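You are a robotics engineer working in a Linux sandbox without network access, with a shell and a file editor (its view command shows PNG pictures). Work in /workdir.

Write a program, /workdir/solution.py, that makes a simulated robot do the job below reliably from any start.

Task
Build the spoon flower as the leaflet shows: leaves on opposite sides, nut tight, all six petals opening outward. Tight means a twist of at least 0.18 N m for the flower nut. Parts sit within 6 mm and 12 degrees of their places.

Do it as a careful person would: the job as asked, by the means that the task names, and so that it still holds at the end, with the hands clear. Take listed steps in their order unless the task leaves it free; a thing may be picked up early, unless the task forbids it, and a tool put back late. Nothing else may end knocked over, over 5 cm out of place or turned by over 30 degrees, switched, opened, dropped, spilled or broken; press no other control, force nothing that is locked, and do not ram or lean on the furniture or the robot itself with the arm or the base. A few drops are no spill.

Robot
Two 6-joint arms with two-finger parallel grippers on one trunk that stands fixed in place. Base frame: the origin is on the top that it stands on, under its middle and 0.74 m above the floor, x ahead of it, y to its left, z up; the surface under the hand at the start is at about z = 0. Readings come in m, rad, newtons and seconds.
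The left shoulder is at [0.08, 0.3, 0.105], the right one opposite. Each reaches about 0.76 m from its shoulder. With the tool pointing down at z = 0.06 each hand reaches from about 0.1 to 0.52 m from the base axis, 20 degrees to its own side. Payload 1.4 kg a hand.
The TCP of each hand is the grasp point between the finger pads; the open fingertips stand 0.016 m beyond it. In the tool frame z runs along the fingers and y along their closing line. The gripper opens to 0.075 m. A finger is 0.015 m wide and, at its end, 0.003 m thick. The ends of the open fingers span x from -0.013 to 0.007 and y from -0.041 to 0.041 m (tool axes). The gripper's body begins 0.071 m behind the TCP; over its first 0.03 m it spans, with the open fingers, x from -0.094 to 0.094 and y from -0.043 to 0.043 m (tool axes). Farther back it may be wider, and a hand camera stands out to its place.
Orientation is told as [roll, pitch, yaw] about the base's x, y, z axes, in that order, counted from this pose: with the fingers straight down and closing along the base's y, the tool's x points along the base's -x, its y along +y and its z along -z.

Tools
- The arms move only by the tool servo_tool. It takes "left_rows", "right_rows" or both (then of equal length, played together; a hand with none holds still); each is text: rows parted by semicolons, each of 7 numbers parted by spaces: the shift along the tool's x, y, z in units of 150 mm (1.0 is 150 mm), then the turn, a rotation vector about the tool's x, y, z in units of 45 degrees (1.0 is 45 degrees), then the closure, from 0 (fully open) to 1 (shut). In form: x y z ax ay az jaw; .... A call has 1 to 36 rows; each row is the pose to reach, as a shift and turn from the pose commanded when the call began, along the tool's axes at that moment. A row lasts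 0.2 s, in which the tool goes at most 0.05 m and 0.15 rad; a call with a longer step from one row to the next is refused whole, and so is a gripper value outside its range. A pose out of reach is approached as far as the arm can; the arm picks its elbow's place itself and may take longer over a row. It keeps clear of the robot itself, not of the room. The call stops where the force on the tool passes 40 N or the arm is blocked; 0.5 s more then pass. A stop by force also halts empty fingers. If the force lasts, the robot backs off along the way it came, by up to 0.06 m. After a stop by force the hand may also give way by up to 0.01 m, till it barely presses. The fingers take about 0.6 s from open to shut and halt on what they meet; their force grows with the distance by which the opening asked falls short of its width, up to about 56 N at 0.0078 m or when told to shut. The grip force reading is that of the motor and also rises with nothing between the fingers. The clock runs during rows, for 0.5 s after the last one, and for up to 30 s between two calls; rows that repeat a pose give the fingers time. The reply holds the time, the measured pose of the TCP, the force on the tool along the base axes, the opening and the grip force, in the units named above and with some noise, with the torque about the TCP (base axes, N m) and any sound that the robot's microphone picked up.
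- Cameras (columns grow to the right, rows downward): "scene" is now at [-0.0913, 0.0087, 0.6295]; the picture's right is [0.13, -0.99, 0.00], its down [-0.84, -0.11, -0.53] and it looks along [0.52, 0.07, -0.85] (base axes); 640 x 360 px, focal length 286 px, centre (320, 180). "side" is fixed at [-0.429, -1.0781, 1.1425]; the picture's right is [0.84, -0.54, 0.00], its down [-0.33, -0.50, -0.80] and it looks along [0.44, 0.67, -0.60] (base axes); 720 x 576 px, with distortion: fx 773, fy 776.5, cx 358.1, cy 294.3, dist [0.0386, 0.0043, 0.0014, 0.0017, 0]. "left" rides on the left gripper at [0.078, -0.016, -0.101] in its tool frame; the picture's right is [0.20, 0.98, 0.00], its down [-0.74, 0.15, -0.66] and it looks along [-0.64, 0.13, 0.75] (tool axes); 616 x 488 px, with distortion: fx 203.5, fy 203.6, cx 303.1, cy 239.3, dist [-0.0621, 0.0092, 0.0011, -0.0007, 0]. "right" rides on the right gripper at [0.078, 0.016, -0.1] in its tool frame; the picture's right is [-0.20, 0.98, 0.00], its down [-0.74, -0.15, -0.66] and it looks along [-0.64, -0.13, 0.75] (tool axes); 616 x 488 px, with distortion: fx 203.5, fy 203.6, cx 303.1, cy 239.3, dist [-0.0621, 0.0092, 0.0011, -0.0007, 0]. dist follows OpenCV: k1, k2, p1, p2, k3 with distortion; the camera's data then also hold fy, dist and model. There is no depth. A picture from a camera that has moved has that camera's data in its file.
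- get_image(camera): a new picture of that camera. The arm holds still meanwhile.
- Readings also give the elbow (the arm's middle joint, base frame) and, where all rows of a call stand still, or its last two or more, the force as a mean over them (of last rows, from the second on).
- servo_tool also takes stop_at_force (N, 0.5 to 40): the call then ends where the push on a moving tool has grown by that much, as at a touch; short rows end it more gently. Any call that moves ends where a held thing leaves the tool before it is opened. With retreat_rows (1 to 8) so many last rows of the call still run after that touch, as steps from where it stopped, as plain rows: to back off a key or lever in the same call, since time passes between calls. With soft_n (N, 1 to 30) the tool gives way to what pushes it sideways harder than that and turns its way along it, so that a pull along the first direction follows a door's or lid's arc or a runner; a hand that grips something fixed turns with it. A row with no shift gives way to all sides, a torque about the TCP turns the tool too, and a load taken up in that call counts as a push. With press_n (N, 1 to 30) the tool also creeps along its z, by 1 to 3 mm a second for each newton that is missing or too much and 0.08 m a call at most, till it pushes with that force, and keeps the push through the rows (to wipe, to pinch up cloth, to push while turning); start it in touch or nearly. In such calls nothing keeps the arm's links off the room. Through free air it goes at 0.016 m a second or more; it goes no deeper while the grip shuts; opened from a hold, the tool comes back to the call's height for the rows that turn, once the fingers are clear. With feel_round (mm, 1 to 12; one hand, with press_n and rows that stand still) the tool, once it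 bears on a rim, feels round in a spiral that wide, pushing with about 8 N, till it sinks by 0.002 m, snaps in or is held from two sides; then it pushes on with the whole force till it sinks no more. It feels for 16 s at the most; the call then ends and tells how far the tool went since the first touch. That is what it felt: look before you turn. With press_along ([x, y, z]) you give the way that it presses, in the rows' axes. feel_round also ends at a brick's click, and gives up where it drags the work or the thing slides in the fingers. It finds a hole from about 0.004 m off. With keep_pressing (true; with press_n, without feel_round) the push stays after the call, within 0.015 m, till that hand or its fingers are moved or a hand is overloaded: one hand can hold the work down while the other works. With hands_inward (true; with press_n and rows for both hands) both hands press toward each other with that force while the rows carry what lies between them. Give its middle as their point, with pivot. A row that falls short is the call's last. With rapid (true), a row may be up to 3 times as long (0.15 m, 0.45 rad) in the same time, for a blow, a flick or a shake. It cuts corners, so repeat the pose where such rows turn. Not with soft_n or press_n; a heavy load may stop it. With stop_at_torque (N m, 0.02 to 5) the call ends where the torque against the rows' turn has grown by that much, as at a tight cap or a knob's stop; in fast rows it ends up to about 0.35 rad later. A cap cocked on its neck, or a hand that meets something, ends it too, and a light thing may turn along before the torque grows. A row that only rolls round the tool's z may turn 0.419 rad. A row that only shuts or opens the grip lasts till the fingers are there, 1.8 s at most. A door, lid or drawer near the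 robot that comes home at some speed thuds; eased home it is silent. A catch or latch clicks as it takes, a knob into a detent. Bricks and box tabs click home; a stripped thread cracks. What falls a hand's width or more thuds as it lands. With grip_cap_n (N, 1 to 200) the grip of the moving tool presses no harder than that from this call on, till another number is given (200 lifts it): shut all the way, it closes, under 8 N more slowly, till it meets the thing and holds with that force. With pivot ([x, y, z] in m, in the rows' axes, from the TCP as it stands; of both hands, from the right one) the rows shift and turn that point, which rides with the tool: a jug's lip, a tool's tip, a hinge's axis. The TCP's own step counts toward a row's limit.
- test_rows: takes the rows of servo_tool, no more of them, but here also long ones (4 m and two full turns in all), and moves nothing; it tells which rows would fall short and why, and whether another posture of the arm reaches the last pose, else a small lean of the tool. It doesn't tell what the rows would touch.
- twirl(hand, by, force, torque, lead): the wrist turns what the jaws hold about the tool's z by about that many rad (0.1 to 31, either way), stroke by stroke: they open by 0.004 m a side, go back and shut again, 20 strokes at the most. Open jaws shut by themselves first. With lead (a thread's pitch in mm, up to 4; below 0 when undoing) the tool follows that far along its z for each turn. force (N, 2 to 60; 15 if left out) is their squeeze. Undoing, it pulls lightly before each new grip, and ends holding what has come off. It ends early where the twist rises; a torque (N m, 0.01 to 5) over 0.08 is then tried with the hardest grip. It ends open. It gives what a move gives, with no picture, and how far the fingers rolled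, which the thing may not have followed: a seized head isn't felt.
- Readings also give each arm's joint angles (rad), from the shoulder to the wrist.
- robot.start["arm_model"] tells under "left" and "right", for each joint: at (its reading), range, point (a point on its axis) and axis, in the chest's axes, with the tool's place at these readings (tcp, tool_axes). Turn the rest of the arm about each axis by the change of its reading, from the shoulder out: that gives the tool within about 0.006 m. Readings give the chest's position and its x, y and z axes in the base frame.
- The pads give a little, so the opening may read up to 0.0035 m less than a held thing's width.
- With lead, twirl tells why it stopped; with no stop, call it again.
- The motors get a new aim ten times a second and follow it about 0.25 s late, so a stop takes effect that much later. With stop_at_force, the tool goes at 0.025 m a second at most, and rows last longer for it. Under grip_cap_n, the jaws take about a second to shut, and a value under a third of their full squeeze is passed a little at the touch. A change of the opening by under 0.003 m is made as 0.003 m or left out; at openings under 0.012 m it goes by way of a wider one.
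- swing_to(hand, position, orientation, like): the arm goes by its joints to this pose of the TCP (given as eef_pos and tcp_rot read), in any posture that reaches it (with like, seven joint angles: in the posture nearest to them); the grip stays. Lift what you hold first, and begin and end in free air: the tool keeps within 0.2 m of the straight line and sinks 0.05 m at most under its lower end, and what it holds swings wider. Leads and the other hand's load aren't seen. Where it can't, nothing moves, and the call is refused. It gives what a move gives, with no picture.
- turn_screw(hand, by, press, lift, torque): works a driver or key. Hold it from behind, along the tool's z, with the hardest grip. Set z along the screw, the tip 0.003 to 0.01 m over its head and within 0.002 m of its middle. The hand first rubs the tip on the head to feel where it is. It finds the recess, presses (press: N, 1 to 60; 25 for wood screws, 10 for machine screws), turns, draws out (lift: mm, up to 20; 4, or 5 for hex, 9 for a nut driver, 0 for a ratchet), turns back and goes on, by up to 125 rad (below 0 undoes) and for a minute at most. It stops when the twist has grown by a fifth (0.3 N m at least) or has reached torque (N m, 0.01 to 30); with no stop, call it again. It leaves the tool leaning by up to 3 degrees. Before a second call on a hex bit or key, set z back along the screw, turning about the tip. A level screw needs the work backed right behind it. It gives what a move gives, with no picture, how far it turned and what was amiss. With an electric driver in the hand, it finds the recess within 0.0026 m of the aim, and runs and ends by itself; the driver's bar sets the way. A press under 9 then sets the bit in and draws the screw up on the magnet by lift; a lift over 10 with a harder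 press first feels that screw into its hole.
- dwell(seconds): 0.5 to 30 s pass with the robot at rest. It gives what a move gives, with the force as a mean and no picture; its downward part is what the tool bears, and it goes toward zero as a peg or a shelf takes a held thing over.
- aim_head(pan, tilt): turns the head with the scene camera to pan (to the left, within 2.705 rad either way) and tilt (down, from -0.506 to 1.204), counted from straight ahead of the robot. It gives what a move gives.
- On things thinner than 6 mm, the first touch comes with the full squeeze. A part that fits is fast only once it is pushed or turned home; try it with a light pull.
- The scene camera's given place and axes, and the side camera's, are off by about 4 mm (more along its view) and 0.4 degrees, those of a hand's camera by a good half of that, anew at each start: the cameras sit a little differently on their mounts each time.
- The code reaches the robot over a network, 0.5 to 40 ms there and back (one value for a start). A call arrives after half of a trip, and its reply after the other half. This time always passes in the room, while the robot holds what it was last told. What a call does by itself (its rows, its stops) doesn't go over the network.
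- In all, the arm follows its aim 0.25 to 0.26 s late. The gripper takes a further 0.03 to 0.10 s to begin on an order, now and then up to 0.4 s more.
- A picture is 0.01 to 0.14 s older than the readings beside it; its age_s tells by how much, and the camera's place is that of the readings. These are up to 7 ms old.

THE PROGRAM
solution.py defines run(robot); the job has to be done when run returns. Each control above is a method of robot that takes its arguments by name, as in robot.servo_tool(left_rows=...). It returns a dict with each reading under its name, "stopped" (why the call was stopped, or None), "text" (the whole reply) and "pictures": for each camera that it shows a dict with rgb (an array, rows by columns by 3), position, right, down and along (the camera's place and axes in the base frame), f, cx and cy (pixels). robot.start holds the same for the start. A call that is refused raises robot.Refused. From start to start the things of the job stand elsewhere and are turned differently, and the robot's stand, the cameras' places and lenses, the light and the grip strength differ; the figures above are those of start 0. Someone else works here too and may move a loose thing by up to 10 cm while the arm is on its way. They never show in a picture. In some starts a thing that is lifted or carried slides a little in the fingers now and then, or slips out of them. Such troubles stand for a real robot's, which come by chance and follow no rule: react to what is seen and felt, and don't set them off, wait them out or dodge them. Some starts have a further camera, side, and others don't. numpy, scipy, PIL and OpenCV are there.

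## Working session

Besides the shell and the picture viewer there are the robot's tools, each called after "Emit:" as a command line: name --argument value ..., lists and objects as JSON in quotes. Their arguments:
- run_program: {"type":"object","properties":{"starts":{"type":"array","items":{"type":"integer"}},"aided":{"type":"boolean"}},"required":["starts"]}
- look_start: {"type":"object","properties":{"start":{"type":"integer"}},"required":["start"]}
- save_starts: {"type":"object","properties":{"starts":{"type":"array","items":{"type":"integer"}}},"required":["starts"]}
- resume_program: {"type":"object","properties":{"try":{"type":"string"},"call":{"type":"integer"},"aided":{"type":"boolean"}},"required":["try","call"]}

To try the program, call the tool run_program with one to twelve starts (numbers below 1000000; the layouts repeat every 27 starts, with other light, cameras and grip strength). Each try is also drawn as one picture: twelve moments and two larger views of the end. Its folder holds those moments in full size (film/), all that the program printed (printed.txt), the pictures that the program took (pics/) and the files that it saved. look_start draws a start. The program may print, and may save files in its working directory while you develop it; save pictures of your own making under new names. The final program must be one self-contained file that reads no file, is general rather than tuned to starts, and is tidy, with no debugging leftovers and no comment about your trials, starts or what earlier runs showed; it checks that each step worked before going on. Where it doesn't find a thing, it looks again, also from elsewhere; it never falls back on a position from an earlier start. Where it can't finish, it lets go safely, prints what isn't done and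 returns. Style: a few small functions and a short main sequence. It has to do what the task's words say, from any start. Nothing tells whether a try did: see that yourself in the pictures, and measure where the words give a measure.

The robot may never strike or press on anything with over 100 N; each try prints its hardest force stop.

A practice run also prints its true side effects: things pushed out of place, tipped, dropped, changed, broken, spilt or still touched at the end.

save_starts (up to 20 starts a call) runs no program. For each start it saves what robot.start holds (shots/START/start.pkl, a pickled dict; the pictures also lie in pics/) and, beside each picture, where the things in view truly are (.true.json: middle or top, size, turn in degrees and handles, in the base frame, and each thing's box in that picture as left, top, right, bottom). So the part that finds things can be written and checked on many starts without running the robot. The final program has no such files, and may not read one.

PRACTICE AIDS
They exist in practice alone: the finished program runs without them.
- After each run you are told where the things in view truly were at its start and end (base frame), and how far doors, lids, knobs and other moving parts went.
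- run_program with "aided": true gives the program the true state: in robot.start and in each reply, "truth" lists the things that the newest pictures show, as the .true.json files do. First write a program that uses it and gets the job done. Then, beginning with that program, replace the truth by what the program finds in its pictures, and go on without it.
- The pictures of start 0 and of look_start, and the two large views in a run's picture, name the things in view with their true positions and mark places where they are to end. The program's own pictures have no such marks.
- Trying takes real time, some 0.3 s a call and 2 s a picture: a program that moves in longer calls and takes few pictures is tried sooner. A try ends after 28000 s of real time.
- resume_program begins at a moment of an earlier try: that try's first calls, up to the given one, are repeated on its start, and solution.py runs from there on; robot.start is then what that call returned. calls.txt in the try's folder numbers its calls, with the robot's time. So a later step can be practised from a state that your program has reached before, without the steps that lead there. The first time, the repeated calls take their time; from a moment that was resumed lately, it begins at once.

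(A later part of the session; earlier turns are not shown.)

```bash
cd /workdir; cat src/h_grasp.py; cat build.py; cat dev2.py x1.py
```

```text
# ---------------------------------------------------------------- choosing a grasp

PAD = shift(2 * MM, 0, 11.5 * MM)      # the spot on the finger pads that meets a part
SPARE, LIFT = 12 * MM, 35 * MM         # how much wider than a part the fingers open, and from how far they come
LEAST = -4.5 * MM                      # the clearance that has to do where nothing else works
AROUND, OVER = range(0, 360, 12), range(-180, 180, 6)
FACES = BOWLS["petal"] @ shift(12 * MM, 0, -3 * MM) @ turn("x", np.pi / 2)
# How a part is held to be mounted: its width there, the spots, and the hand's headings, tilts and best tilt.
MAIN_GRASPS = [("sleeve", 16, [shift(z=25 * MM)], AROUND, range(-36, 91, 9), 54),
               ("leaf", 18, [shift(z=6 * MM), shift(z=8.5 * MM)], (-150, -30, 30, 150), range(-55, 66, 5), 55),
               ("holder", 47.2, [shift(z=12.5 * MM)], range(30, 360, 60), range(-35, 46, 5), 25),
               ("disc", 30, [shift(z=7.7 * MM)], AROUND, range(-32, 41, 6), 20),
               ("nut", 25, [shift(z=19 * MM)], AROUND, range(-36, 67, 6), 30),
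               ("petal", 36, [shift(21.3 * MM, 0, 50.1 * MM)], (0, 180), range(-180, 180, 4), 58),
               ("petal", 7, [FACES], (0, 180), OVER, 50)]
# How it is held so that the other hand can take it over.
OTHER_GRASPS = [("sleeve", 16, [shift(z=7 * MM)], AROUND, range(90, 181, 9), 120),
                ("leaf", 6, [shift(22 * MM, 0, 9.5 * MM)], (0, 180), OVER, 150),
                ("holder", 52, [shift(z=2 * MM)], AROUND, range(135, 181, 9), 180),
                ("disc", 30, [shift(z=0.3 * MM)], AROUND, range(140, 181, 8), 180),
                ("nut", 15.6, [shift(z=5 * MM)], AROUND, range(72, 181, 9), 135),
                ("petal", 6, [shift(z=9 * MM), shift(z=19 * MM)], (0, 180), OVER, 100)]
# How it is got out of an awkward place: from any side, end to end, or askew across its neck.
ODD_GRASPS = [(*row[:4], OVER[::2], 90) for row in MAIN_GRASPS + OTHER_GRASPS if row[0] != "petal"] + [
    ("sleeve", 36, [shift(z=18 * MM) @ turn("x", np.pi / 2)], (0, 180), OVER, 90),
    ("leaf", 35.7, [BOWLS["leaf"] @ shift(-2.5 * MM)], (0, 180), OVER, 30),
    ("petal", 5.5, [shift(z=21 * MM)], range(0, 360, 6), OVER, 90)]
GRASPS = {"main": MAIN_GRASPS, "other": OTHER_GRASPS, "odd": ODD_GRASPS}


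class Grasps:
    """Poses of the hand in a part's frame, the merit of each, and how wide the part is there."""

    def __init__(self, poses, merit, width):
        self.poses, self.merit, self.width = poses, merit, width

    def rated(self, room, least):
        """Those that have at least that much room, which adds to their merit; the best come first."""
        merit = self.merit + np.minimum(room, 4 * MM) + 3 * np.minimum(room - MM, 0)
        order = np.argsort(-merit)
        order = order[room[order] >= least]
        return Grasps(self.poses[order], merit[order], self.width)

    def some(self, count):
        """The best and a few others."""
        keep = np.unique(np.geomspace(1, len(self.merit), count).astype(int)) - 1 if len(self.merit) > count else slice(None)
        return Grasps(self.poses[keep], self.merit[keep], self.width)

    @property
    def best(self):
        return self.merit.max(initial=-np.inf)


def family(kind, width, spots, yaws, tilts, best):
    poses = np.array([spot @ pointing(yaw * DEG, tilt * DEG) @ inv(PAD) for spot in spots for yaw in yaws for tilt in tilts])
    balls = carry(poses, hand_balls("left", (width + 4) * MM))
    poses = poses[(cKDTree(SHAPES[kind].skin).query(balls[..., :3])[0] - balls[..., 3]).min(1) > MM]
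    return Grasps(poses, -abs(np.arccos(-poses[:, 2, 2].clip(-1, 1)) / DEG - best) * 0.05 * MM, width * MM)


@functools.cache
def grasps(kind, use="main"):
    choices = [family(*row) for row in GRASPS[use] if row[0] == kind]
    for choice in choices * (use == "odd" and kind == "petal"):     # a neck that is held askew twists
        choice.merit -= np.arccos(abs(choice.poses[:, 1, 1]).clip(max=1)) / DEG * 0.1 * MM
    return choices


def room_along(space, stations):
    """The least clearance over stations, each a stack of hand poses and a gap. Near the joints' limits it counts less."""
    q = [space.arm.joints(poses) for poses, _ in stations]
    ease = np.min([slack(each) for each in q], 0)
    room = np.where(ease > 3 * DEG, (ease / DEG - 2) * 0.4 * MM, -1)
    for refused in space.arm.refused:
        room[abs(np.array(q) - refused).max(-1).min(0) < 6 * DEG] = -1
    for each, (_, gap) in zip(q, stations):
        good = room >= LEAST
        if good.any():
            room[good] = np.minimum(room[good], space.clearance(each[good], gap))
    return room


def to_pick(space, T, choice, least=LEAST):
    """The grasps with which the hand can come down on a part that lies in that pose."""
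    poses, width = T @ choice.poses, choice.width
    stations = [(shift(z=lift) @ poses, width + SPARE) for lift in (0, LIFT / 3, LIFT)] + [(poses, width)]
    return choice.rated(room_along(space, stations), least)


def resting(kind, pitch, askew=(0, 0, 0)):
    """The pose of a part that rests in that pitch on the bench, at the origin."""
    lean = twist(np.r_[0, 0, 0, askew]) @ turn("y", pitch * DEG)
    skin = apply(lean, SHAPES[kind].skin)
    return shift(*-skin[:, :2].mean(0), -skin[:, 2].min()) @ lean


def pitch_of(part):
    return max(KINDS[part.kind][1], key=lambda pitch: turn("y", pitch * DEG)[2, :3] @ part.T[2, :3])


def from_above(kind, pitch, choice):
    """The grasps that keep the hand off the bench, wherever a part may lie in that pitch."""
    balls = carry(resting(kind, pitch) @ choice.poses, hand_balls("left", choice.width + SPARE))
    fingers, bulk = np.split(balls[..., 2] - balls[..., 3], [2 * len(FINGER_BALLS)], 1)
    return choice.rated(np.minimum(fingers.min(1), bulk.min(1) - 8 * MM), 1.5 * MM)


def free_places(world, space, kind, pitches, askew=0):
    """Random poses in which a part could rest on the bare bench. Later ones are more cramped, and askew by up to that angle."""
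    for lean, margin in np.linspace([-0.2 * askew, 22 * MM], [askew, 8 * MM], 6000).clip(0):
        place = shift(*RNG.uniform([0.1, max(world.edge + 0.07, -0.3)], [0.5, 0.45])) @ turn("z", RNG.uniform(0, 2 * np.pi))
        place = place @ resting(kind, RNG.choice(pitches), RNG.normal(0, lean, 3))
        points = apply(place, SHAPES[kind].skin[::10])
        if points[:, 1].max() < space.end - 0.05 and min(space.tree.query(points)[0].min(), off_boxes(points @ np.eye(3, 4), FEET)) > margin:
            yield place


def ways_to_move(world, part, later=False):
    """Each arm with the grasps in which it can pick the part up; odd ones only if the others have no room."""
    spaces, ways = [world.space(arm, [part], alone=True, later=later) for arm in world.arms], []
    for use in GRASPS:
        if use != "odd" or max(choice.best for _, choice in ways) < -3 * MM:
            ways += [(space.arm, to_pick(space, part.T, choice).some(30)) for space in spaces for choice in grasps(part.kind, use)]
    return ways


def ease(world, part, later=False):
    return max(choice.best for _, choice in ways_to_move(world, part, later))


def better_place(world, part, taker, wanted, later):
    """An arm, its grasps and a place to put the part, from where the taker can pick it up as wanted, now or later.
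    The place is None if no sound grasp can set the part down as it lies."""
    spaces = {arm: world.space(arm, [part], alone=True, later=later) for arm in world.arms}
    ways = ways_to_move(world, part)
    arm, choice = max(ways, key=lambda way: way[1].best)
    if not len(choice.poses):
        raise Failed(f"no way to move a {part.kind}")
    sound, found = min(0, choice.best) - 12 * MM, [(-1, arm, choice, None)]
    for count, place in enumerate(free_places(world, spaces[taker], part.kind, [pitch_of(part)])):
        after, fall = to_pick(spaces[taker], place, wanted.some(30), MM).best, 6 * MM * (count % 3 == 0)
        place = shift(z=fall) @ place       # not every grasp leaves the room to set it right down
        for arm, choice in ways:
            if choice.best > sound and (after > -1 or count % 10 == 0):
                there = to_pick(spaces[arm], place, choice)
                merit = there.best + max(after, -0.05) - norm(place[:2, 3] - [0.25, 0]) / 100 - 1.5 * fall
                found += [(merit, arm, there, place)] * int(there.best > sound)
        if count > 60 and sum(merit > sound - 8 * MM for merit, *_ in found) > 8:
            break
    return max(found, key=first)[1:]
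import glob,sys
def text(extra=''):
    return '\n\n'.join(open(f).read() for f in sorted(glob.glob('/workdir/src/*.py')))+extra
if __name__=='__main__':
    extra=''.join('\n\n'+open(f).read() for f in sys.argv[1:])
    open('/workdir/solution.py','w').write(text(extra))
"""dev harness, appended to the program for aided runs"""
import sys,pickle,os,time,traceback; sys.path.insert(0,'/workdir')
np.set_printoptions(precision=2,suppress=True,linewidth=200)
NAME={'stem sleeve':'sleeve','spoon leaf':'leaf','petal holder':'holder','centre disc':'disc','flower nut':'nut','spoon petal':'petal','flower stand':'stand','stem parts board':'stem board','petal board':'petal board'}
REC=[];TRUTH={};T0=time.time();LOG=open('log.txt','w',buffering=1); NCALL=[0]; WORLD=[]; LAST={}; U6=np.array([MM]*3+[DEG]*3); FITS=[]
def log(*a): print(f'{time.time()-T0:5.0f} c{NCALL[0]} v{len(REC)}',*a,file=LOG)
LIMIT=5600
class Stop(BaseException): pass
class Spy:
    def __init__(s,r): s.r=r
    def __getattr__(s,k):
        f=getattr(s.r,k)
        if not callable(f) or k=='Refused': return f
        def g(**a):
            NCALL[0]+=1
            if time.time()-T0>LIMIT: raise Stop()
            r=f(**a); LAST[k]=r
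            if k=='get_image':
                s.truth=r.get('truth',[])
                for t in s.truth: TRUTH[t['name'],tuple(t['centre'])]=dict(t,n=len(REC))
            elif r.get('stopped') or any('out of reach' in key for key in r):
                log('STOP',k,r.get('stopped'),{key:r[key] for key in r if 'reach' in key or 'force' in key or 'torque' in key},[x.q/DEG for x in WORLD[0].arms] if WORLD else '')
                pickle.dump((a,{key:r[key] for key in r if key!='pictures'},[x.command for x in WORLD[0].arms] if WORLD else None),open(f'stop{NCALL[0]}.pkl','wb'))
            return r
        return g
_init=View.__init__
def _hook(s,p,a,b):
    _init(s,p,a,b); s.n=len(REC); REC.append(1)
    pickle.dump((dict(p,rgb=cv2.imencode('.png',p['rgb'])[1]),a and (a.side,a.play.copy(),a.gap),b,a and a.errors,WORLD and state(WORLD[0],False)),open(f'view{s.n}.pkl','wb'))
View.__init__=_hook
_winit=World.__init__
def _whook(s,robot): _winit(s,Spy(robot)); WORLD[:]=[s]
World.__init__=_whook
def safe(f,*a,**k):
    try: f and f(*a,**k)
    except Exception as e: log('hook error',repr(e),traceback.extract_tb(e.__traceback__)[-1].lineno)
def around(name,before=None,after=None):
    g=globals()[name]
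    def h(*a,**k):
        t=time.time(); safe(before,*a,**k)
        try: r=g(*a,**k)
        except Failed as e:
            if not hasattr(e,'told'): e.told=1; safe(dump,f'fail{NCALL[0]}'); log('FAILED in',name,e,[f.name for f in traceback.extract_tb(e.__traceback__)][1:],fits(),np.array(LAST.get('lag',[])))
            raise
        safe(after,r,time.time()-t,*a,**k); return r
    globals()[name]=h
def after(name,f): around(name,None,f)
def state(w,full=True): return dict(errors=[a.errors for a in w.arms],end=w.end,edge=w.edge,clutter=w.clutter if full else None,parts=[(p.kind,p.T,p.score,p.arm and p.arm.side,p.hold,p.width) for p in w.parts],built=dict(w.built),tight=w.tight,truth=list(TRUTH.values()) if full else getattr(w.robot,'truth',None) if 'truth' in w.robot.__dict__ else None,views=len(REC),q=[a.q for a in w.arms],gap=[a.gap for a in w.arms],play=[a.play for a in w.arms],jaw=[a.jaw for a in w.arms],bias=[a.bias for a in w.arms],call=NCALL[0])
def dump(name): pickle.dump(state(WORLD[0]),open(f'{name}.pkl','wb'))
def restore(robot,file,AT=0):
    S=pickle.load(open(file,'rb')); w=World(robot); w.end=S['end']; w.edge=S.get('edge',w.end-0.9); w.clutter=S['clutter']; w.tight=S['tight']; w.parts=[]
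    for a,e,j,b,p in zip(w.arms,S['errors'],S['jaw'],S['bias'],S['play']): a.errors,a.jaw,a.bias,a.play=e,j,b,p
    for k,T,s,side,hold,width in S['parts']:
        p=Part(k,T,s); p.arm,p.hold,p.width=side and getattr(w,side),hold,width; w.parts.append(p)
    w.stand=w.parts[0]
    for k,T in S['built'].items(): w.record(k,w.stand.T@T)
    NCALL[0]+=AT or S['call']; return w
def tr(kind,p):
    T=[t for t in TRUTH.values() if NAME.get(t['name'])==kind]; new=[t for t in T if t['n']>=len(REC)-1 and norm(p-t['centre'])<0.03]
    return min(new or T,key=lambda t:norm(p-t['centre']),default=dict(centre=[0,0,0],yaw=0,tilt=0))
def offset(w): return (apply(w.stand.T,[0,0,0.0945])[0]-tr('stand',w.stand.T[:3,3])['centre'])
def versus(kind,T):
    m=apply(T,SHAPES[kind].points); m=apply(T,SHAPES[kind].middle)[0]; t=tr(kind,m)
    return f"true-seen {(t['centre']-m+offset(WORLD[0]))/MM} yaw {t['yaw']}/{heading(T[:3,0])/DEG:.0f} tilt {t['tilt']}/{np.arccos(T[2,2].clip(-1,1))/DEG:.1f}"
def report(w):
    off=np.mean([(p.middle-tr(p.kind,p.middle)['centre'])*[1,1,0] for p in w.parts[:3]],0); out=[]
    for p in w.parts[3:]:
        t=tr(p.kind,p.middle); out.append(f"{p.kind[:2]}{p.score*100:.0f}/{norm(p.middle-off-t['centre'])/MM:.0f}/{np.arccos(p.T[2,2].clip(-1,1))/DEG-t['tilt']:.0f}")
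    return f"stand {w.stand.T[:3,3]/MM} yaw {heading(w.stand.T[:3,0])/DEG:.0f} "+' '.join(out)
def fits(n=8):
    s=' '.join(f'{x*100:.0f}' for x in FITS[-n:]); FITS.clear(); return '['+s+']'
def tilt(T): return round(float(np.arccos(-T[2,2].clip(-1,1))/DEG))
after('fit',lambda r,*a,**k:FITS.append(r[1].mean()))
after('look_closer',lambda r,t,w,p,*a:log('   closer',' '.join(f'{v.n}{v.arm.side[0]}{norm(v.eye-p):.2f}' for v in r),round(t)))
after('find_fixtures',lambda r,t,*a:log('   fixtures',round(t)))
after('find_parts',lambda r,t,w,v,k,*a:log('   found',k,len(a[0]),np.array([p.score for p in w.loose(k)]),round(t)))
after('survey',lambda r,t,w:(log('SURVEY',report(w),round(t)),dump(f'survey{len(w.built)}')))
around('mount',lambda w,s:(dump(f'mount{s}'),log('MOUNT',s,STEPS[s][0])),lambda r,t,*a:log('  mounted',round(t)))
around('tighten',lambda w:(dump('tighten'),log('TIGHTEN')),lambda r,t,*a:log('  tight',round(t)))
around('take',lambda w,a,p,c,*more:log('  take',a.side,p.kind,p.middle/MM,'tilt',tilt(p.T@c.poses[0]),'rel',tilt(c.poses[0]),'merit',round(c.best/MM,1)))
def _before_close(w,a,p,pose,width): FITS.clear(); LAST['T']=p.T
around('close_on',_before_close,lambda r,t,w,a,p,pose,width:log('   closed',fits(),'gap',round(a.gap/MM,1),'moved',untwist(inv(LAST['T'])@a.pose@p.hold)/U6,'miss',(p.hold@pose)[:3,3]/MM))
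around('put',lambda w,a,place:log('  put',a.side,place[:3,3]/MM))
around('hand_over',lambda *a:(dump(f'over{len(WORLD[0].built)}'),log('  hand over')))
after('meeting',lambda r,t,*a:log('   meeting',round(r[0]/MM),r[1][:3,3]/MM,'rel',tilt(r[2]),r[3],round(t)))
after('better_place',lambda r,t,*a:log('  better place',r[0].side,round(t),'ANYHOW'*(r[2] is None)))
around('enter',lambda w,p,seat:(dump(f'enter{len(w.built)}'),LAST.update(seat=seat),log('  enter',w.left.q/DEG)))
def _before_measure(w,p,posts): FITS.clear(); LAST['hold']=p.hold
around('measure',_before_measure,lambda T,t,w,p,posts:log('   measure',fits(),'off',untwist(inv(rim_of(w,p.kind,LAST['seat']))@T)/U6,'hold',(untwist(inv(PAD)@p.hold@inv(LAST['hold'])@PAD)/U6).round(1),versus(p.kind,T)))
around('lower',lambda *a:LAST.pop('lag',0),lambda r,t,w,p,seat:log('  lowered',untwist(inv(seat)@w.left.pose@p.hold)/U6,np.array(LAST.pop('lag',[]))))
around('confirm',lambda *a:FITS.clear(),lambda r,t,w,s,seat:log('  confirm',s,r,fits(),untwist(inv(seat)@w.stand.T@w.built[s])/U6 if r else '',versus(STEPS[s][0],seat)))
around('inspect',lambda w,p:(FITS.clear(),LAST.update(hold=p.hold)),lambda r,t,w,p:log('  inspect',fits(9),'hold',(untwist(inv(PAD)@p.hold@inv(LAST['hold'])@PAD)/U6).round(1),versus(p.kind,w.left.pose@p.hold),round(t)))
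def _put_after(r,t,w,a,place): pass
for _n in 'put_away','free_hands','review','fetch': around(_n)
_glide,_press=Arm.glide,Arm.press
def _ghook(s,start,end,*a,**k):
    _glide(s,start,end,*a,**k)
    if sys._getframe(1).f_code.co_name in('lower',): LAST.setdefault('lag',[]).append(round((s.pose-end)[2,3]/MM,1))
def _phook(s,T,point,force):
    _press(s,T,point,force); log('     press',force,((s.pose-T)[:3,3]/MM).round(1))
Arm.glide,Arm.press=_ghook,_phook
def add_missing(w,kind,file):
    """dev: add parts that the survey missed from the truth"""
    S=pickle.load(open(file,'rb')); st=[t for t in S['truth'] if t['name']=='flower stand'][0]; off=(w.stand.T[:3,3]-st['centre'])*[1,1,0]+[0,0,1.5*MM]; known=[apply(T,SHAPES[k].middle)[0] for k,T,*_ in S['parts'] if k==kind]
    for t in S['truth']:
        if NAME.get(t['name'])==kind and all(norm(k-t['centre'])>0.015 for k in known):
            known.append(np.array(t['centre'])); w.parts.append(Part(kind,shift(*(t['centre']+off))@turn('z',t['yaw']*DEG)@turn('y',t['tilt']*DEG)@shift(*-SHAPES[kind].middle))); log('added',t['centre'])
            w.clutter=w.clutter[cKDTree(apply(w.parts[-1].T,SHAPES[kind].skin)[:,:2]).query(w.clutter[:,:2])[0]>0.015]
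_send=Arm.send
def _shook(s,path,**k):
    _send(s,path,**k)
    if sys._getframe(1).f_code.co_name=='firm_stroke': LAST.setdefault('j6',[]).append(f"{abs(path[-1][5]-s.q[5])/DEG:.1f}/{s.reply[s.side+'_wrist_torque'][2]*100:.0f}")
Arm.send=_shook
after('firm_stroke',lambda r,t,a,p,f:log('   firm',f,round(r,3),' '.join(LAST.pop('j6',[]))))
def _exam(r,t,votes,kind,place,earlier=(),rounds=1):
    if rounds>1: log('     near',kind,round(r.score,2),'err',round(norm(r.middle-tr(kind,r.middle)['centre'])/MM))
after('examine',_exam)
after('tour',lambda r,t,*a:log('   tour',len(r),round(t)))
around('bring')
after('hanging',lambda p,t,w,seat,v:log('  HANGING',p and (round(p.score,2),untwist(inv(seat)@p.T)/U6)))
TROUBLES=[]
_survey=survey
def survey(world):
    _survey(world); kinds=[STEPS[s][0] for s in world.to_do()]
    for kind in set(kinds):
        if len(world.loose(kind))<kinds.count(kind): log('MISSING',kind,kinds.count(kind)-len(world.loose(kind)))
_free=free_hands
def free_hands(world):
    TROUBLES.append(1)
    if len(TROUBLES)>11: raise Stop()
    _free(world)
def loud(name):
    g=globals()[name]
    def h(*a):
        try: return g(*a)
        except Failed: raise
        except Exception: log(traceback.format_exc()); raise
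    globals()[name]=h
for _n in 'survey','build','free_hands','wake': loud(_n)
_run=run
def run(robot):
    try: _run(robot)
    except Stop: print('dev stop')
    except Exception: log(traceback.format_exc()); print('CRASH')
    dump('end'); log('END',sorted(WORLD[0].built),WORLD[0].tight,'cpu',round(time.process_time()),'MB',__import__('resource').getrusage(0).ru_maxrss//1024)
```

```bash
cd /workdir; cat src/k_pick.py
```

```text
# ---------------------------------------------------------------- picking parts up

FORCE, UP, BACK = 40, shift(z=LIFT), shift(z=-LIFT)


def grips(arm, width):
    return -4.5 * MM < arm.gap - width < 2.5 * MM


def check_hold(arm, part):
    if part.arm is not arm or not grips(arm, part.width):
        raise Failed(f"the {part.kind} is not in the {arm.side} hand as it should be")


def close_on(world, arm, part, pose, width):
    """From close by, looks whether the part is still there, and shuts the hand on it in that pose."""
    start, giver = arm.pose, part.arm
    arm.settle(start, 1.5 * MM)
    screens = [(hand_solids(giver.gap), giver.pose)] if giver else []
    spread = [3 * MM] * 3 + [3 * DEG] * 3 if giver else [4 * MM, 4 * MM, 1.5 * MM, 1e-4, 1e-4, 8 * DEG]
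    views, frame = [world.look(arm)], shift(*part.middle)
    T, met = max((fit(part.shape, part.T, views, spread, reaches + (4, 3, 2, 2, 1.5), screens, frame=frame)
                  for reaches in ((), (14, 8))), key=lambda each: each[1].mean())
    if met.mean() < 0.25:
        raise Failed(f"the {part.kind} is no longer where it was")
    goal = T @ pose
    near = shift(*unit((start - part.T @ pose)[:3, 3]) * 9 * MM) @ goal
    arm.glide(start, near, 4 * MM)
    arm.settle(near, 1.2 * MM, 5)
    arm.glide(near, goal)
    if norm((arm.pose - goal)[:3, 3]) > 2 * MM:
        arm.settle(goal, 2 * MM, 4)
    x, _, z = (inv(arm.pose) @ goal)[:3, 3]
    arm.grip(0, 200 if part.kind == "petal" else FORCE)
    if grips(arm, width) or not giver:
        part.arm, part.hold, part.width = arm, shift(x, 0, z) @ inv(pose), width
    check_hold(arm, part)


def take(world, arm, part, choice, way=(0, 0, 1)):
    """Picks a part up with the best of these grasps and lifts it that way."""
    goal = part.T @ choice.poses[0]
    world.open(arm, choice.width + SPARE)
    world.make_room(arm, goal)
    world.move(arm, UP @ goal)
    arm.settle(UP @ goal, 1.5 * MM)
    close_on(world, arm, part, choice.poses[0], choice.width)
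    arm.glide(arm.pose, shift(*np.multiply(way, 0.045)) @ goal, 8 * MM)
    check_hold(arm, part)


def put(world, arm, place):
    """Sets the part that the arm holds down on the bench in that pose."""
    part = world.held(arm)
    goal = shift(z=0.5 * MM) @ place @ inv(part.hold)
    world.make_room(arm, goal)
    world.move(arm, UP @ goal)
    arm.settle(UP @ goal, 1.5 * MM)
    arm.glide(UP @ goal, goal, 3 * MM)
    part.arm, part.T = None, shift(*(arm.pose - goal)[:2, 3], -apply(place, part.shape.skin)[:, 2].min()) @ place
    arm.grip(part.width + SPARE)
    arm.glide(goal, UP @ goal, 8 * MM)


def relocate(world, part, taker, wanted, later=False):
    helper, choice, place = better_place(world, part, taker, wanted, later)
    take(world, helper, part, choice)
    if place is None:
        put_away(world, helper)
        raise Failed(f"the {part.kind} has to be found anew")
    put(world, helper, place)


def pick_up(world, arm, part, wanted):
    """Picks a part up with one of the wanted grasps; if need be, it is first put in a better place."""
    for _ in range(3):
        choice = to_pick(world.space(arm, [part], alone=True), part.T, wanted, MM)
        if len(choice.poses):
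            return take(world, arm, part, choice)
        relocate(world, part, arm, wanted)
    raise Failed(f"the {part.kind} cannot be picked up as it has to be")


@functools.cache
def offers():
    """Easy poses of the right hand between the two arms."""
    batches = (forward("right", q[slack(q) > 15 * DEG]) for q in RNG.uniform(LOW, HIGH, (20, 20000, 6)))
    return np.concatenate([poses[(abs(poses[:, :3, 3] - [0.28, 0, 0.21]) < [0.17, 0.3, 0.13]).all(1)] for poses in batches])


def beside(pose, width, wanted):
    """The wanted grasps that the left hand can take while the right one holds the part in that pose."""
    left, right = hand_balls("left", wanted.width + SPARE), hand_balls("right", width + SPARE)
    for balls in left, right:
        balls[2 * len(FINGER_BALLS):, 3] += 6 * MM
    room = apart(carry(wanted.poses, left), carry(pose, right)) - 3 * MM
    reached = (slack(backward("left", offers()[:300, None] @ inv(pose) @ wanted.poses)) > 15 * DEG).mean(0)
    return wanted.rated(np.minimum(room, (reached - 0.015) * 0.1), 0)


def meeting(world, part, wanted):
    """The best pose in which the right hand can hold the part out: its merit, the pose, and the left hand's grasp and width."""
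    T, which = RNG.choice(offers(), 20000) @ part.hold, RNG.integers(len(wanted.poses), size=20000)
    hands = [(world.right, T @ inv(part.hold), part.width + SPARE), (world.left, T @ wanted.poses[which], wanted.width + SPARE)]
    good = np.flatnonzero(slack(world.left.joints(hands[1][1])) > 10 * DEG)[:500]
    room, bodies = [], []
    for arm, poses, gap in hands:
        stations = [(poses[good], gap), (poses[good] @ BACK, gap)]
        room.append(room_along(world.space(arm, [part], alone=True), stations))
        pieces = [body(arm, arm.joints(poses), gap) for poses, _ in stations]
        balls = np.concatenate([each for hand, links in pieces for each in (hand, links + BERTH)], 1)
        bodies.append(balls[:, balls[0, :, 3] > 0.012])
    room = np.min(room + [apart(*bodies) - 10 * MM], 0)
    fall = T[good, 2, 3] + 3 * (world.edge + 0.15 - T[good, 1, 3]).clip(0)      # better low and over the mapped bench
    merit = np.minimum(room, 12 * MM) + wanted.merit[which[good]] - fall / 50 - (room < 2 * MM)
    best = good[merit.argmax()]
    return merit.max(), T[best], wanted.poses[which[best]], wanted.width


def hand_over(world, part, wishes):
    """Passes a part from the right hand to the left one."""
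    left, right = world.arms
    wishes = [beside(inv(part.hold), part.width, wanted) for wanted in wishes]
    merit, T, pose, width = max((meeting(world, part, wanted) for wanted in wishes if len(wanted.poses)), key=first, default=[-1] * 4)
    if merit < -0.5:
        raise Failed(f"no room to hand the {part.kind} over")
    world.open(left, width + SPARE)
    giving, gap = T @ inv(part.hold), part.width + SPARE
    world.move(right, giving)
    right.settle(giving, 1.5 * MM)
    part.T = right.pose @ part.hold
    world.follow(left, left.joints(part.T @ pose @ BACK))
    left.settle(part.T @ pose @ BACK, 1.5 * MM)
    close_on(world, left, part, pose, width)
    right.grip(gap)
    right.glide(giving, giving @ BACK, 6 * MM)


def swung(T, pad, degrees):
    """The poses of a held part that has swung between the pads."""
    return pad @ turn("y", np.array(degrees) * DEG) @ inv(pad) @ T


def inspect(world, part):
    """Shows the part in the left hand to the right camera from several sides, to learn how it lies between the pads."""
    left, right = world.arms
    mirror = np.diag([1, -1, 1, 1])
    poses = RNG.choice(mirror @ offers() @ mirror, 400)
    middles = apply(poses @ part.hold, part.shape.middle)[:, 0]
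    room = world.space(left, alone=True).clearance(left.joints(poses), left.gap, part.load())
    pose = poses[(5 * np.minimum(room, 0.03) - norm(middles - [0.25, max(world.edge + 0.15, -0.1), 0.08], axis=1)).argmax()]
    world.move(left, pose)
    left.settle(pose, 1)
    views, T = [world.look(left)], left.pose @ part.hold
    for _ in range(3):
        post = viewpoint(world.space(right), apply(T, part.shape.middle)[0], [view.eye for view in views], (0.2, 1), 0.04)[1]
        with contextlib.suppress(Blocked):
            if post is not None:
                world.follow(right, right.joints(post))
                views.append(world.look(right))
    pad = left.pose @ PAD
    options = dict(views=views, spread=[2 * MM] * 3 + [6 * DEG] * 3, reaches=(8, 5, 5, 4, 3, 2, 2, 1.5, 1.5),
                   screens=[(hand_solids(left.gap), left.pose)], frame=pad)
    T = best_fit(part.shape, swung(T, pad, range(-48, 49, 12)), **options)[0]
    T, met = search(part.shape, T, **options)
    if met.mean() < 0.35:
        raise Failed(f"the {part.kind} is not seen in the left hand")
    part.hold = inv(left.pose) @ T


@functools.lru_cache(8)
def first_grasp(world, kind, pitch, wanted):
    """The arm that is to pick a part up, and its grasps: the left one if it can at once hold it as wanted."""
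    choice = from_above(kind, pitch, wanted)
    if len(choice.poses):
        return world.left, choice
    choice = from_above(kind, pitch, grasps(kind, "other")[0])
    fitting = np.array([beside(pose, choice.width, wanted).best for pose in choice.poses]).clip(min=-1)
    return world.right, choice.rated(fitting - fitting.max(initial=-0.5) + 4 * MM, 0)


def fetch(world, kind, wishes, may_turn=True):
    """Gets the handiest part of that kind into the left hand, held as in one of the wishes. If need be, it is first turned over."""
    plans = []
    for part in world.loose(kind):
        spaces, movable = {arm: world.space(arm, [part], alone=True) for arm in world.arms}, ease(world, part)
        for wanted in wishes:
            arm, choice = first_grasp(world, kind, pitch_of(part), wanted)
            if len(choice.poses):
                merit = max(to_pick(spaces[arm], part.T, choice, MM).best, movable - 0.05, -1) + wanted.best
                plans.append((merit - 0.06 * (arm is world.right), part, arm, choice))
    if not plans and may_turn:
        fetch(world, kind, [from_above(kind, KINDS[kind][1][0], choice) for choice in grasps(kind)], False)
        put_away(world, world.left)
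        return fetch(world, kind, wishes, False)
    if not plans:
        raise Failed(f"there is no {kind} that can be taken")
    _, part, arm, choice = max(plans, key=first)
    pick_up(world, arm, part, choice)
    if arm is world.right:
        hand_over(world, part, wishes)
    return part


def put_away(world, arm):
    """Sets down what the arm still holds, wherever there is room."""
    part = world.held(arm)
    space, held = world.space(arm, alone=True), Grasps(inv(part.hold)[None], np.zeros(1), part.width)
    for place in free_places(world, space, part.kind, KINDS[part.kind][1][:1], 1.5):
        if to_pick(space, place, held, 1.5 * MM).best > -1:
            return put(world, arm, place)
    raise Failed(f"no place for the {part.kind}")
```

```bash
cd /workdir; cat src/a_base.py | sed -n 1,60p; cat src/e_arm.py; cat src/g_world.py; cat t93.py; cat t88.py; cat mocks.sh
```

```text
"""Builds the spoon flower of the leaflet."""
import contextlib
import copy
import functools
import itertools
import itertools
import operator

import cv2
import numpy as np
from scipy import ndimage
from scipy.linalg import block_diag
from scipy.spatial import ConvexHull, cKDTree
from scipy.spatial.transform import Rotation

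MM, DEG = 0.001, np.pi / 180
RNG = np.random.default_rng(0)


class Failed(Exception):
    """A step did not work."""


class Blocked(Failed):
    """There is no free way."""


# ---------------------------------------------------------------- poses: 4 x 4 matrices or stacks of them

def shift(x=0.0, y=0.0, z=0.0):
    xyz = np.stack(np.broadcast_arrays(x, y, z), -1)
    T = np.tile(np.eye(4), xyz.shape[:-1] + (1, 1))
    T[..., :3, 3] = xyz
    return T


def turn(axis, angle):
    i, j = {"x": (1, 2), "y": (2, 0), "z": (0, 1)}[axis]
    T = np.tile(np.eye(4), np.shape(angle) + (1, 1))
    T[..., i, i] = T[..., j, j] = np.cos(angle)
    T[..., j, i], T[..., i, j] = np.sin(angle), -np.sin(angle)
    return T


def twist(v):
    """The pose with shift v[:3] and rotation vector v[3:]."""
    T = shift(*v[:3])
    T[:3, :3] = Rotation.from_rotvec(v[3:]).as_matrix()
    return T


def untwist(T):
    return np.r_[T[:3, 3], Rotation.from_matrix(T[:3, :3]).as_rotvec()]


def adjoint(T):
    """The matrix that turns small twists in that frame into twists in the base frame."""
    R = T[:3, :3]
    return np.block([[R, np.cross(T[:3, 3], R.T).T], [np.zeros((3, 3)), R]])

# ---------------------------------------------------------------- arms

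WIGGLE = np.array([0.4, 0.42, -0.7, 0.8, 0.8, 0.8]) * DEG   # twice this, to and fro, just frees the joints from friction
STIFFNESS = np.array([80, 80, 80, 10, 10, 10])              # of the joints, in N m per rad


class Arm:
    """An arm, with the model that turns its readings into true poses."""

    def __init__(self, robot, side):
        self.robot, self.side, self.other = robot, side, None
        self.errors, self.play = ERROR_MEAN.copy(), np.zeros(6)
        self.q, self.jaw = None, 0.0
        self.refused = []               # joint angles that it was not allowed to reach
        self.read(robot.start)
        self.resume()

    def read(self, reply):
        T = shift(*reply[self.side + "_eef_pos"])
        T[:3, :3] = Rotation.from_euler("xyz", reply[self.side + "_tcp_rot"]).as_matrix()
        q = backward(self.side, T @ DOWN)
        if self.q is not None:
            self.play = np.clip(self.play + np.where(abs(q - self.q) > 0.1 * DEG, q - self.q, 0) / (0.25 * DEG), -1, 1)
        self.q, self.gap, self.reply = q, reply[self.side + "_finger_gap"], reply

    def halted(self, reply):
        """Takes the pose in that reply to be the commanded one, till the next way through free air makes sure of it."""
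        self.read(reply)
        self.command, self.bias, self.sure = forward(self.side, self.q), np.zeros(6), False

    def resume(self):
        """Makes the present pose the commanded one."""
        self.halted(self.reply)
        angles = Rotation.from_matrix((self.command @ DOWN)[:3, :3]).as_euler("xyz")
        with contextlib.suppress(self.robot.Refused):
            self.read(self.robot.swing_to(hand=self.side, position=self.command[:3, 3].tolist(), orientation=angles.tolist()))
            self.sure = True

    @property
    def base(self):
        return shift(*SHOULDER[self.side]) @ twist(self.errors[13:19]) @ shift(*-SHOULDER[self.side])

    def mount(self):
        return MOUNT[self.side] @ twist(self.errors[-6:])

    def offsets(self, q):
        return self.errors[:6] + self.errors[12] * sag(self.side, q)

    def true(self, q):
        return self.base @ forward(self.side, q + self.offsets(q))

    @property
    def pose(self):
        return self.true(self.q - self.errors[6:12] * self.play)

    def joints(self, T):
        """The readings at which the hand has that true pose."""
        q = backward(self.side, inv(self.base) @ T)
        return q - self.offsets(q - self.errors[:6])

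    def send(self, path, **options):
        """Commands one set of joint angles a row."""
        for at in range(0, len(path), 36):
            poses = forward(self.side, np.clip(path[at:at + 36], LOW, HIGH))
            rows = [np.r_[untwist(T) / np.repeat([0.15, np.pi / 4], 3), self.jaw] for T in inv(self.command) @ poses]
            text = "; ".join(" ".join(f"{x:.7f}" for x in row) for row in rows)
            self.read(self.robot.servo_tool(**{self.side + "_rows": text}, **options))
            self.command = poses[-1]
            stop, short = self.reply["stopped"], any("out of reach" in key for key in self.reply)
            self.refused += [path[-1]] * short
            if stop:
                self.other.halted(self.reply)
            if stop or short:
                self.resume()
                raise Failed(f"the {self.side} arm {stop}") if stop else Blocked(f"the {self.side} arm fell short")

    def steps(self, goal, stride=1.0):
        """The way from here to these joint angles, cut into rows."""
        T = forward(self.side, np.linspace(self.q, goal, 12))
        moves = np.array([untwist(step) for step in inv(T[:-1]) @ T[1:]])
        size = 11 * max(norm(moves[:, :3], axis=1).max() / 0.04, norm(moves[:, 3:], axis=1).max() / 0.125)
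        return np.linspace(self.q, goal, int(size / stride) + 2)

    def travel(self, goal, clearance=None):
        """Goes straight to these joint angles, slowly where there is little room, and leads by as much as friction holds back."""
        rows = self.steps(goal)
        room = ndimage.minimum_filter1d(clearance(rows), 3) if clearance else np.ones(len(rows))
        time = np.cumsum(0.03 / room.clip(0.008, 0.03))
        share = np.interp(np.linspace(time[0], time[-1], int(time[-1] - time[0]) + 2), time, np.linspace(0, 1, len(rows)))
        lead = np.clip(goal - self.q, -abs(WIGGLE), abs(WIGGLE)) - self.bias
        self.send(self.q + np.outer(np.r_[share, 1, 1], goal - self.q) + lead, rapid=True)
        if not self.sure and room[-1] > 12 * MM:
            self.resume()

    def wiggle(self, path, strength=2.3, fade=4):
        """Follows the path with a slight tremble, which frees the joints from friction and then dies away."""
        if slack(path[-1]) < 0:
            raise Failed(f"the {self.side} arm does not reach that far")
        sizes = np.r_[np.full(len(path), strength), np.linspace(strength, 1.4, fade + 1)[1:], 0]
        path = np.array(list(path) + [path[-1]] * (fade + 1))
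        size = WIGGLE + [0, abs(sag(self.side, path[-1])[1]), 0, 0, 0, 0]     # a loaded shoulder has more friction
        self.send(path - self.bias + np.outer(sizes * (-1.0) ** np.arange(-len(sizes), 0), size), rapid=True)
        self.play = np.zeros(6)

    def settle(self, T, within=0.6 * MM, tries=3):
        """Brings the hand, in free air, exactly to a pose nearby."""
        for _ in range(tries):
            q = self.joints(T)
            self.wiggle(self.steps(q, 0.3)[1:], 3.1, 10)
            self.bias = np.clip(self.bias + 0.5 * (self.q - q), -1.6 * DEG, 1.6 * DEG)
            if norm((self.pose - T)[:3, 3]) < within:
                break
        self.sure &= abs(self.bias).max() < 1.6 * DEG

    def glide(self, start, end, step=2 * MM, strength=2.3):
        """Moves the hand slowly along a straight line."""
        move = untwist(inv(start) @ end)
        n = max(2, int(np.ceil(max(norm(move[:3]) / step, norm(move[3:]) / (15 * step)))))
        self.wiggle(self.joints(np.array([start @ twist(move * (i + 1) / n) for i in range(n)])), strength)

    def press(self, T, point, force):
        """With the hand in that pose, pushes a point of it straight down for a moment.
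        A command that merely lay lower would push it sideways as well."""
        q = self.joints(T)
        give = (adjoint(shift(*-point)) @ jacobian(self.side, q))[2] / STIFFNESS
        self.wiggle(q - np.outer(force * np.minimum(np.arange(1, 10) / 4, 1), give))
        self.send([self.q])

    def grip(self, gap, force=200):
        """Opens the fingers to that gap, or for 0 shuts them with that force."""
        self.jaw = float(np.clip(1 - gap / 0.075, 0, 1))
        self.send([backward(self.side, self.command)] * (2 if gap else 6), grip_cap_n=force)

    def let_go(self, gap, back):
        """Opens the fingers to that gap and draws the hand straight back by that much, or as far as the arm can."""
        way = self.pose @ shift(z=-np.linspace(0, back, 8))
        self.grip(gap)
        self.glide(way[0], way[np.flatnonzero(slack(self.joints(way)) > 0).max(initial=0)], 5 * MM)
# ---------------------------------------------------------------- what is known of the bench

FOLDED = np.array([0, -20, 75, 80, 0, 0]) * DEG
FIXTURES = "stand", "stem board", "petal board"
# The steps of the leaflet: the part, its height on the stand in mm and its turn in degrees.
STEPS = [("sleeve", 20, 0), ("leaf", 56, 0), ("sleeve", 68, 0), ("leaf", 104, 180), ("sleeve", 116, 0), ("holder", 152, 0),
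         ("disc", 170, 0), ("nut", 185, 0)] + [("petal", 156.8, yaw) for yaw in (0, 120, 240, 60, 300, 180)]
LEAF, HOLDER, NUT = 1, 5, 7


def taken_up(y, height):
    """Boxes around what may stand on the bench right of that y: low things, ones of that height and, at the back, leaflets."""
    return [[(x, -2, 0), (2, y, top)] for x, top in ((0.13, 0.045), (0.26, height), (0.54, 0.28))]


class Part:
    def __init__(self, kind, T, score=1.0):
        self.kind, self.shape, self.T, self.score = kind, SHAPES[kind], T, score
        self.arm, self.hold, self.width = None, None, None
        self.spread = np.array([0.03, 0.03, 1e-4, 1e-4, 1e-4, 0.2] if kind in FIXTURES else [5 * MM] * 3 + [0.1] * 3)

    @property
    def middle(self):
        return apply(self.T, self.shape.middle)[0]

    def load(self):
        """Balls that cover the part, in the frame of the hand that holds it."""
        points = apply(self.hold, thin(self.shape.skin, 5 * MM))
        return np.c_[points, np.full(len(points), MM)]


class World:
    def __init__(self, robot):
        self.robot, self.left, self.right = robot, Arm(robot, "left"), Arm(robot, "right")
        self.left.other, self.right.other = self.right, self.left
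        self.arms, self.parts, self.lacking = (self.left, self.right), [], False    # whether a part has been looked for in vain
        self.end, self.edge = None, None                        # the y of the bench's left end, and down to which y it is mapped
        self.built, self.tight = {}, False                      # for each step done, its part's pose on the stand
        self.unsure = None                                      # the step whose part has been let go of last
        self.stand = Part("stand", turn("z", -np.pi / 2))       # its x is the way that the first leaf points
        self.clutter, self.unseen = np.array([[0, 0, -1.0]]), []    # points on other things; boxes that are not yet looked into

    def look(self, arm=None):
        """A picture by the arm's camera, or else by the head's."""
        camera, balls = arm.side if arm else "scene", [np.r_[np.minimum(TRUNK, [9, 9, 9, 45 * MM]), POSTS]]
        for each in self.arms:
            hand, links = body(each, each.q, each.gap)
            balls += [links + [0, 0, 0, 10 * MM]] + ([] if each is arm else [hand + [0, 0, 0, 3 * MM]])
        return View(self.robot.get_image(camera=camera)["pictures"][camera], arm, np.vstack(balls))

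    def loose(self, kind):
        return [part for part in self.parts if part.kind == kind]

    def to_do(self):
        return [step for step in range(len(STEPS)) if step not in self.built]

    def seat(self, step):
        """Where the part of a step belongs."""
        kind, height, yaw = STEPS[step]
        if kind == "petal":
            holder = self.built.get(HOLDER, np.eye(4))
            return self.stand.T @ turn("z", heading(holder[:3, 0]) + yaw * DEG) @ shift(21 * MM, 0, height * MM)
        return self.stand.T @ turn("z", yaw * DEG) @ shift(z=height * MM)

    def record(self, step, T):
        """Notes that the part of a step sits on the stand in that pose, or for None that it does not."""
        self.built.pop(step, None)
        if T is not None:
            self.built[step] = inv(self.stand.T) @ T
        self.stand.shape = SHAPES["stand"]
        for k, pose in self.built.items():
            self.stand.shape = self.stand.shape.joined(SHAPES[STEPS[k][0]], pose)

    def coming(self, later=False):
        """The parts that may be on the flower without having been seen there, or all that will later be."""
        return [Part(STEPS[step][0], self.seat(step)) for step in self.to_do() if later or step == self.unsure]

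    def held(self, arm):
        return next((part for part in self.parts if part.arm is arm), None)

    def space(self, arm, without=(), alone=False, later=False):
        """The arm's free space. Alone, the other arm is taken to be parked; later, the flower to be finished."""
        for part in self.parts:
            if part.arm:
                part.T = part.arm.pose @ part.hold
        things = [part for part in self.parts if part.arm is not arm and part not in without]
        points = np.vstack([self.clutter] + [apply(part.T, part.shape.skin) for part in things + self.coming(later)])
        return Space(arm, self.folded(arm.other)[0] if alone else arm.other.q, points, self.unseen + self.room(), self.end)

    def room(self):
        """Boxes around the timber rack past the bench's end and its bracket, and around all that is never looked at."""
        x = self.stand.T[0, 3]
        return [[(-2, self.end + 0.045, 0.205), (2, 2, 2)], [(x + 0.13, self.end + 0.017, 0.16), (x + 0.178, 2, 0.21)],
                [(-2, -2, -2), (-0.35, 2, 2)], [(-2, -2, -2), (2, -0.8, 2)]] + taken_up(self.edge, 0.195)

    def follow(self, arm, goal):
        """Takes the arm to these joint angles along a free way."""
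        part, space = self.held(arm), self.space(arm)
        load = part and part.load()
        for q in space.route(arm.q, goal, arm.gap, load):
            arm.travel(q, functools.partial(space.clearance, gap=arm.gap, load=load))

    def make_room(self, arm, poses):
        """Sends the other arm off if it is in the way of these hand poses."""
        q, part = arm.joints(poses), self.held(arm)
        with_it, alone = (self.space(arm, alone=alone).clearance(q, arm.gap, part and part.load()) for alone in (False, True))
        if (with_it < np.minimum(alone, 10 * MM)).any():
            self.park(arm.other)

    def move(self, arm, T):
        """Takes the hand to a pose, if need be after sending the other arm off."""
        self.make_room(arm, T)
        try:
            self.follow(arm, arm.joints(T))
        except Blocked:
            self.park(arm.other)
            self.follow(arm, arm.joints(T))

    def open(self, arm, gap):
        """Sets the empty fingers to that gap, if need be after drawing back from what is near."""
        space = self.space(arm)
        if min(space.clearance(arm.q, each) for each in np.linspace(arm.gap, gap, 8)) < 3 * MM:
            self.park(arm)
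        arm.grip(gap)

    def folded(self, arm):
        """Joint angles for parking. The first are turned away from the other arm as far as the bench's end allows."""
        away, sign = (np.clip((self.end - 0.345) / 0.22, 0, 0.44), 1) if arm is self.left else (0.44, -1)
        return FOLDED + np.outer([away, 0.17, 0, -0.17], [sign, 0, 0, 0, 0, 0])

    def fold(self, arm):
        folded = self.folded(arm)
        self.follow(arm, folded[np.minimum(self.space(arm).clearance(folded, arm.gap), 0.02).argmax()])

    def park(self, arm):
        """Folds the arm up. If the other one hems it in and is itself in free air, that goes first."""
        other, part = arm.other, self.held(arm.other)
        try:
            self.fold(arm)
        except Blocked:
            if part and self.space(other).clearance(other.q, other.gap, part.load()) < 4 * MM:
                raise
            self.fold(other)
            self.fold(arm)
"""visibility of the held petal for each wish: t93.py RUN step"""
from show import *
import os
f=folder_of(sys.argv[1])
for step in map(int,sys.argv[2].split(',')):
    if not os.path.exists(f'{f}/mount{step}.pkl'): continue
    w=restore(pickle.load(open(f'{f}/mount{step}.pkl','rb')))
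    seat=w.seat(step); sp=w.space(w.left,alone=True)
    print(f[14:],step,'seat heading',round(heading(seat[:3,0])/DEG))
    for wanted in wishes_for(w,'petal',seat[None]):
        T=shift(z=3*MM)@rim_of(w,'petal',seat); out=[]
        class V:
            arm=w.left; gap=wanted.width
            def inside(s,p): return np.ones(len(p),bool)
            def project(s,p): return p[:,:2]
        for pose,m in zip(wanted.poses,wanted.merit):
            v=V(); v.hand=T@pose; v.eye=(v.hand@w.left.mount())[:3,3]; sc=[(w.stand.shape.solids,w.stand.T)]
            out.append(f"{np.arccos(-pose[2,2])/DEG:.0f}:{m/MM:.1f},{len(outline(SHAPES['petal'],T,v,sc)[0])}/{len(outline(SHAPES['petal'].near(0,22*MM),T,v,sc)[0])}")
        print('  ',round(wanted.width/MM),' '.join(out))
"""which grasp a hand-over ends in: t88.py RUN step"""
from show import *
import os
f=folder_of(sys.argv[1])
for step in map(int,sys.argv[2].split(',')):
    if not os.path.exists(f'{f}/mount{step}.pkl'): continue
    w=restore(pickle.load(open(f'{f}/mount{step}.pkl','rb')))
    seat=w.seat(step); W=wishes_for(w,'petal',seat[None]); part=w.loose('petal')[0]
    print(f[14:],step,'seat heading',round(heading(seat[:3,0])/DEG),round(norm(seat[:3,3]-SHOULDER['right']),3))
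    for wanted in W:
        arm,choice=first_grasp(w,'petal',pitch_of(part),wanted)
        print('  wish',wanted.width,round(wanted.best/MM,1),arm.side,len(choice.poses),round(choice.best/MM,1),[round(np.arccos(-p[2,2])/DEG) for p in choice.poses[:6]])
        if arm is w.right:
            for pose in choice.poses[[0,len(choice.poses)//3]]:
                part.hold,part.width=inv(pose),choice.width
                for ww in [beside(pose,choice.width,x) for x in W]:
                    if len(ww.poses): m,T,p,width=meeting(w,part,ww); print('     ',round(np.arccos(-pose[2,2])/DEG),'->',width,round(m/MM,1),round(np.arccos(-p[2,2])/DEG),[f'{np.arccos(-q[2,2])/DEG:.0f}:{x/MM:.0f}' for q,x in zip(ww.poses[:8],ww.merit)])
#!/bin/bash
# mocks.sh RUN... : dry runs, two at a time, from a frozen dev build
export OMP_NUM_THREADS=1; cd /workdir; python3 - <<'PY'
import build
open('/tmp/mockbuild.py','w').write(build.text('\n\n'+open('/workdir/dev2.py').read()))
PY
one(){ rm -rf /tmp/m/$1; mkdir -p /tmp/m/$1; cd /tmp/m/$1; timeout 900 python3 /workdir/mock4.py $1 > out.txt 2>&1; }
export -f one; printf '%s\n' "$@" | xargs -P2 -I{} bash -c 'one {}'
for r in "$@"; do echo "== $r: takes $(grep -c ' take ' /tmp/m/$r/log.txt) puts $(grep -c ' put ' /tmp/m/$r/log.txt) overs $(grep -c 'hand over' /tmp/m/$r/log.txt)"; grep -E "FAILED" /tmp/m/$r/log.txt | cut -c1-200; tail -4 /tmp/m/$r/out.txt | cut -c1-200; done
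```

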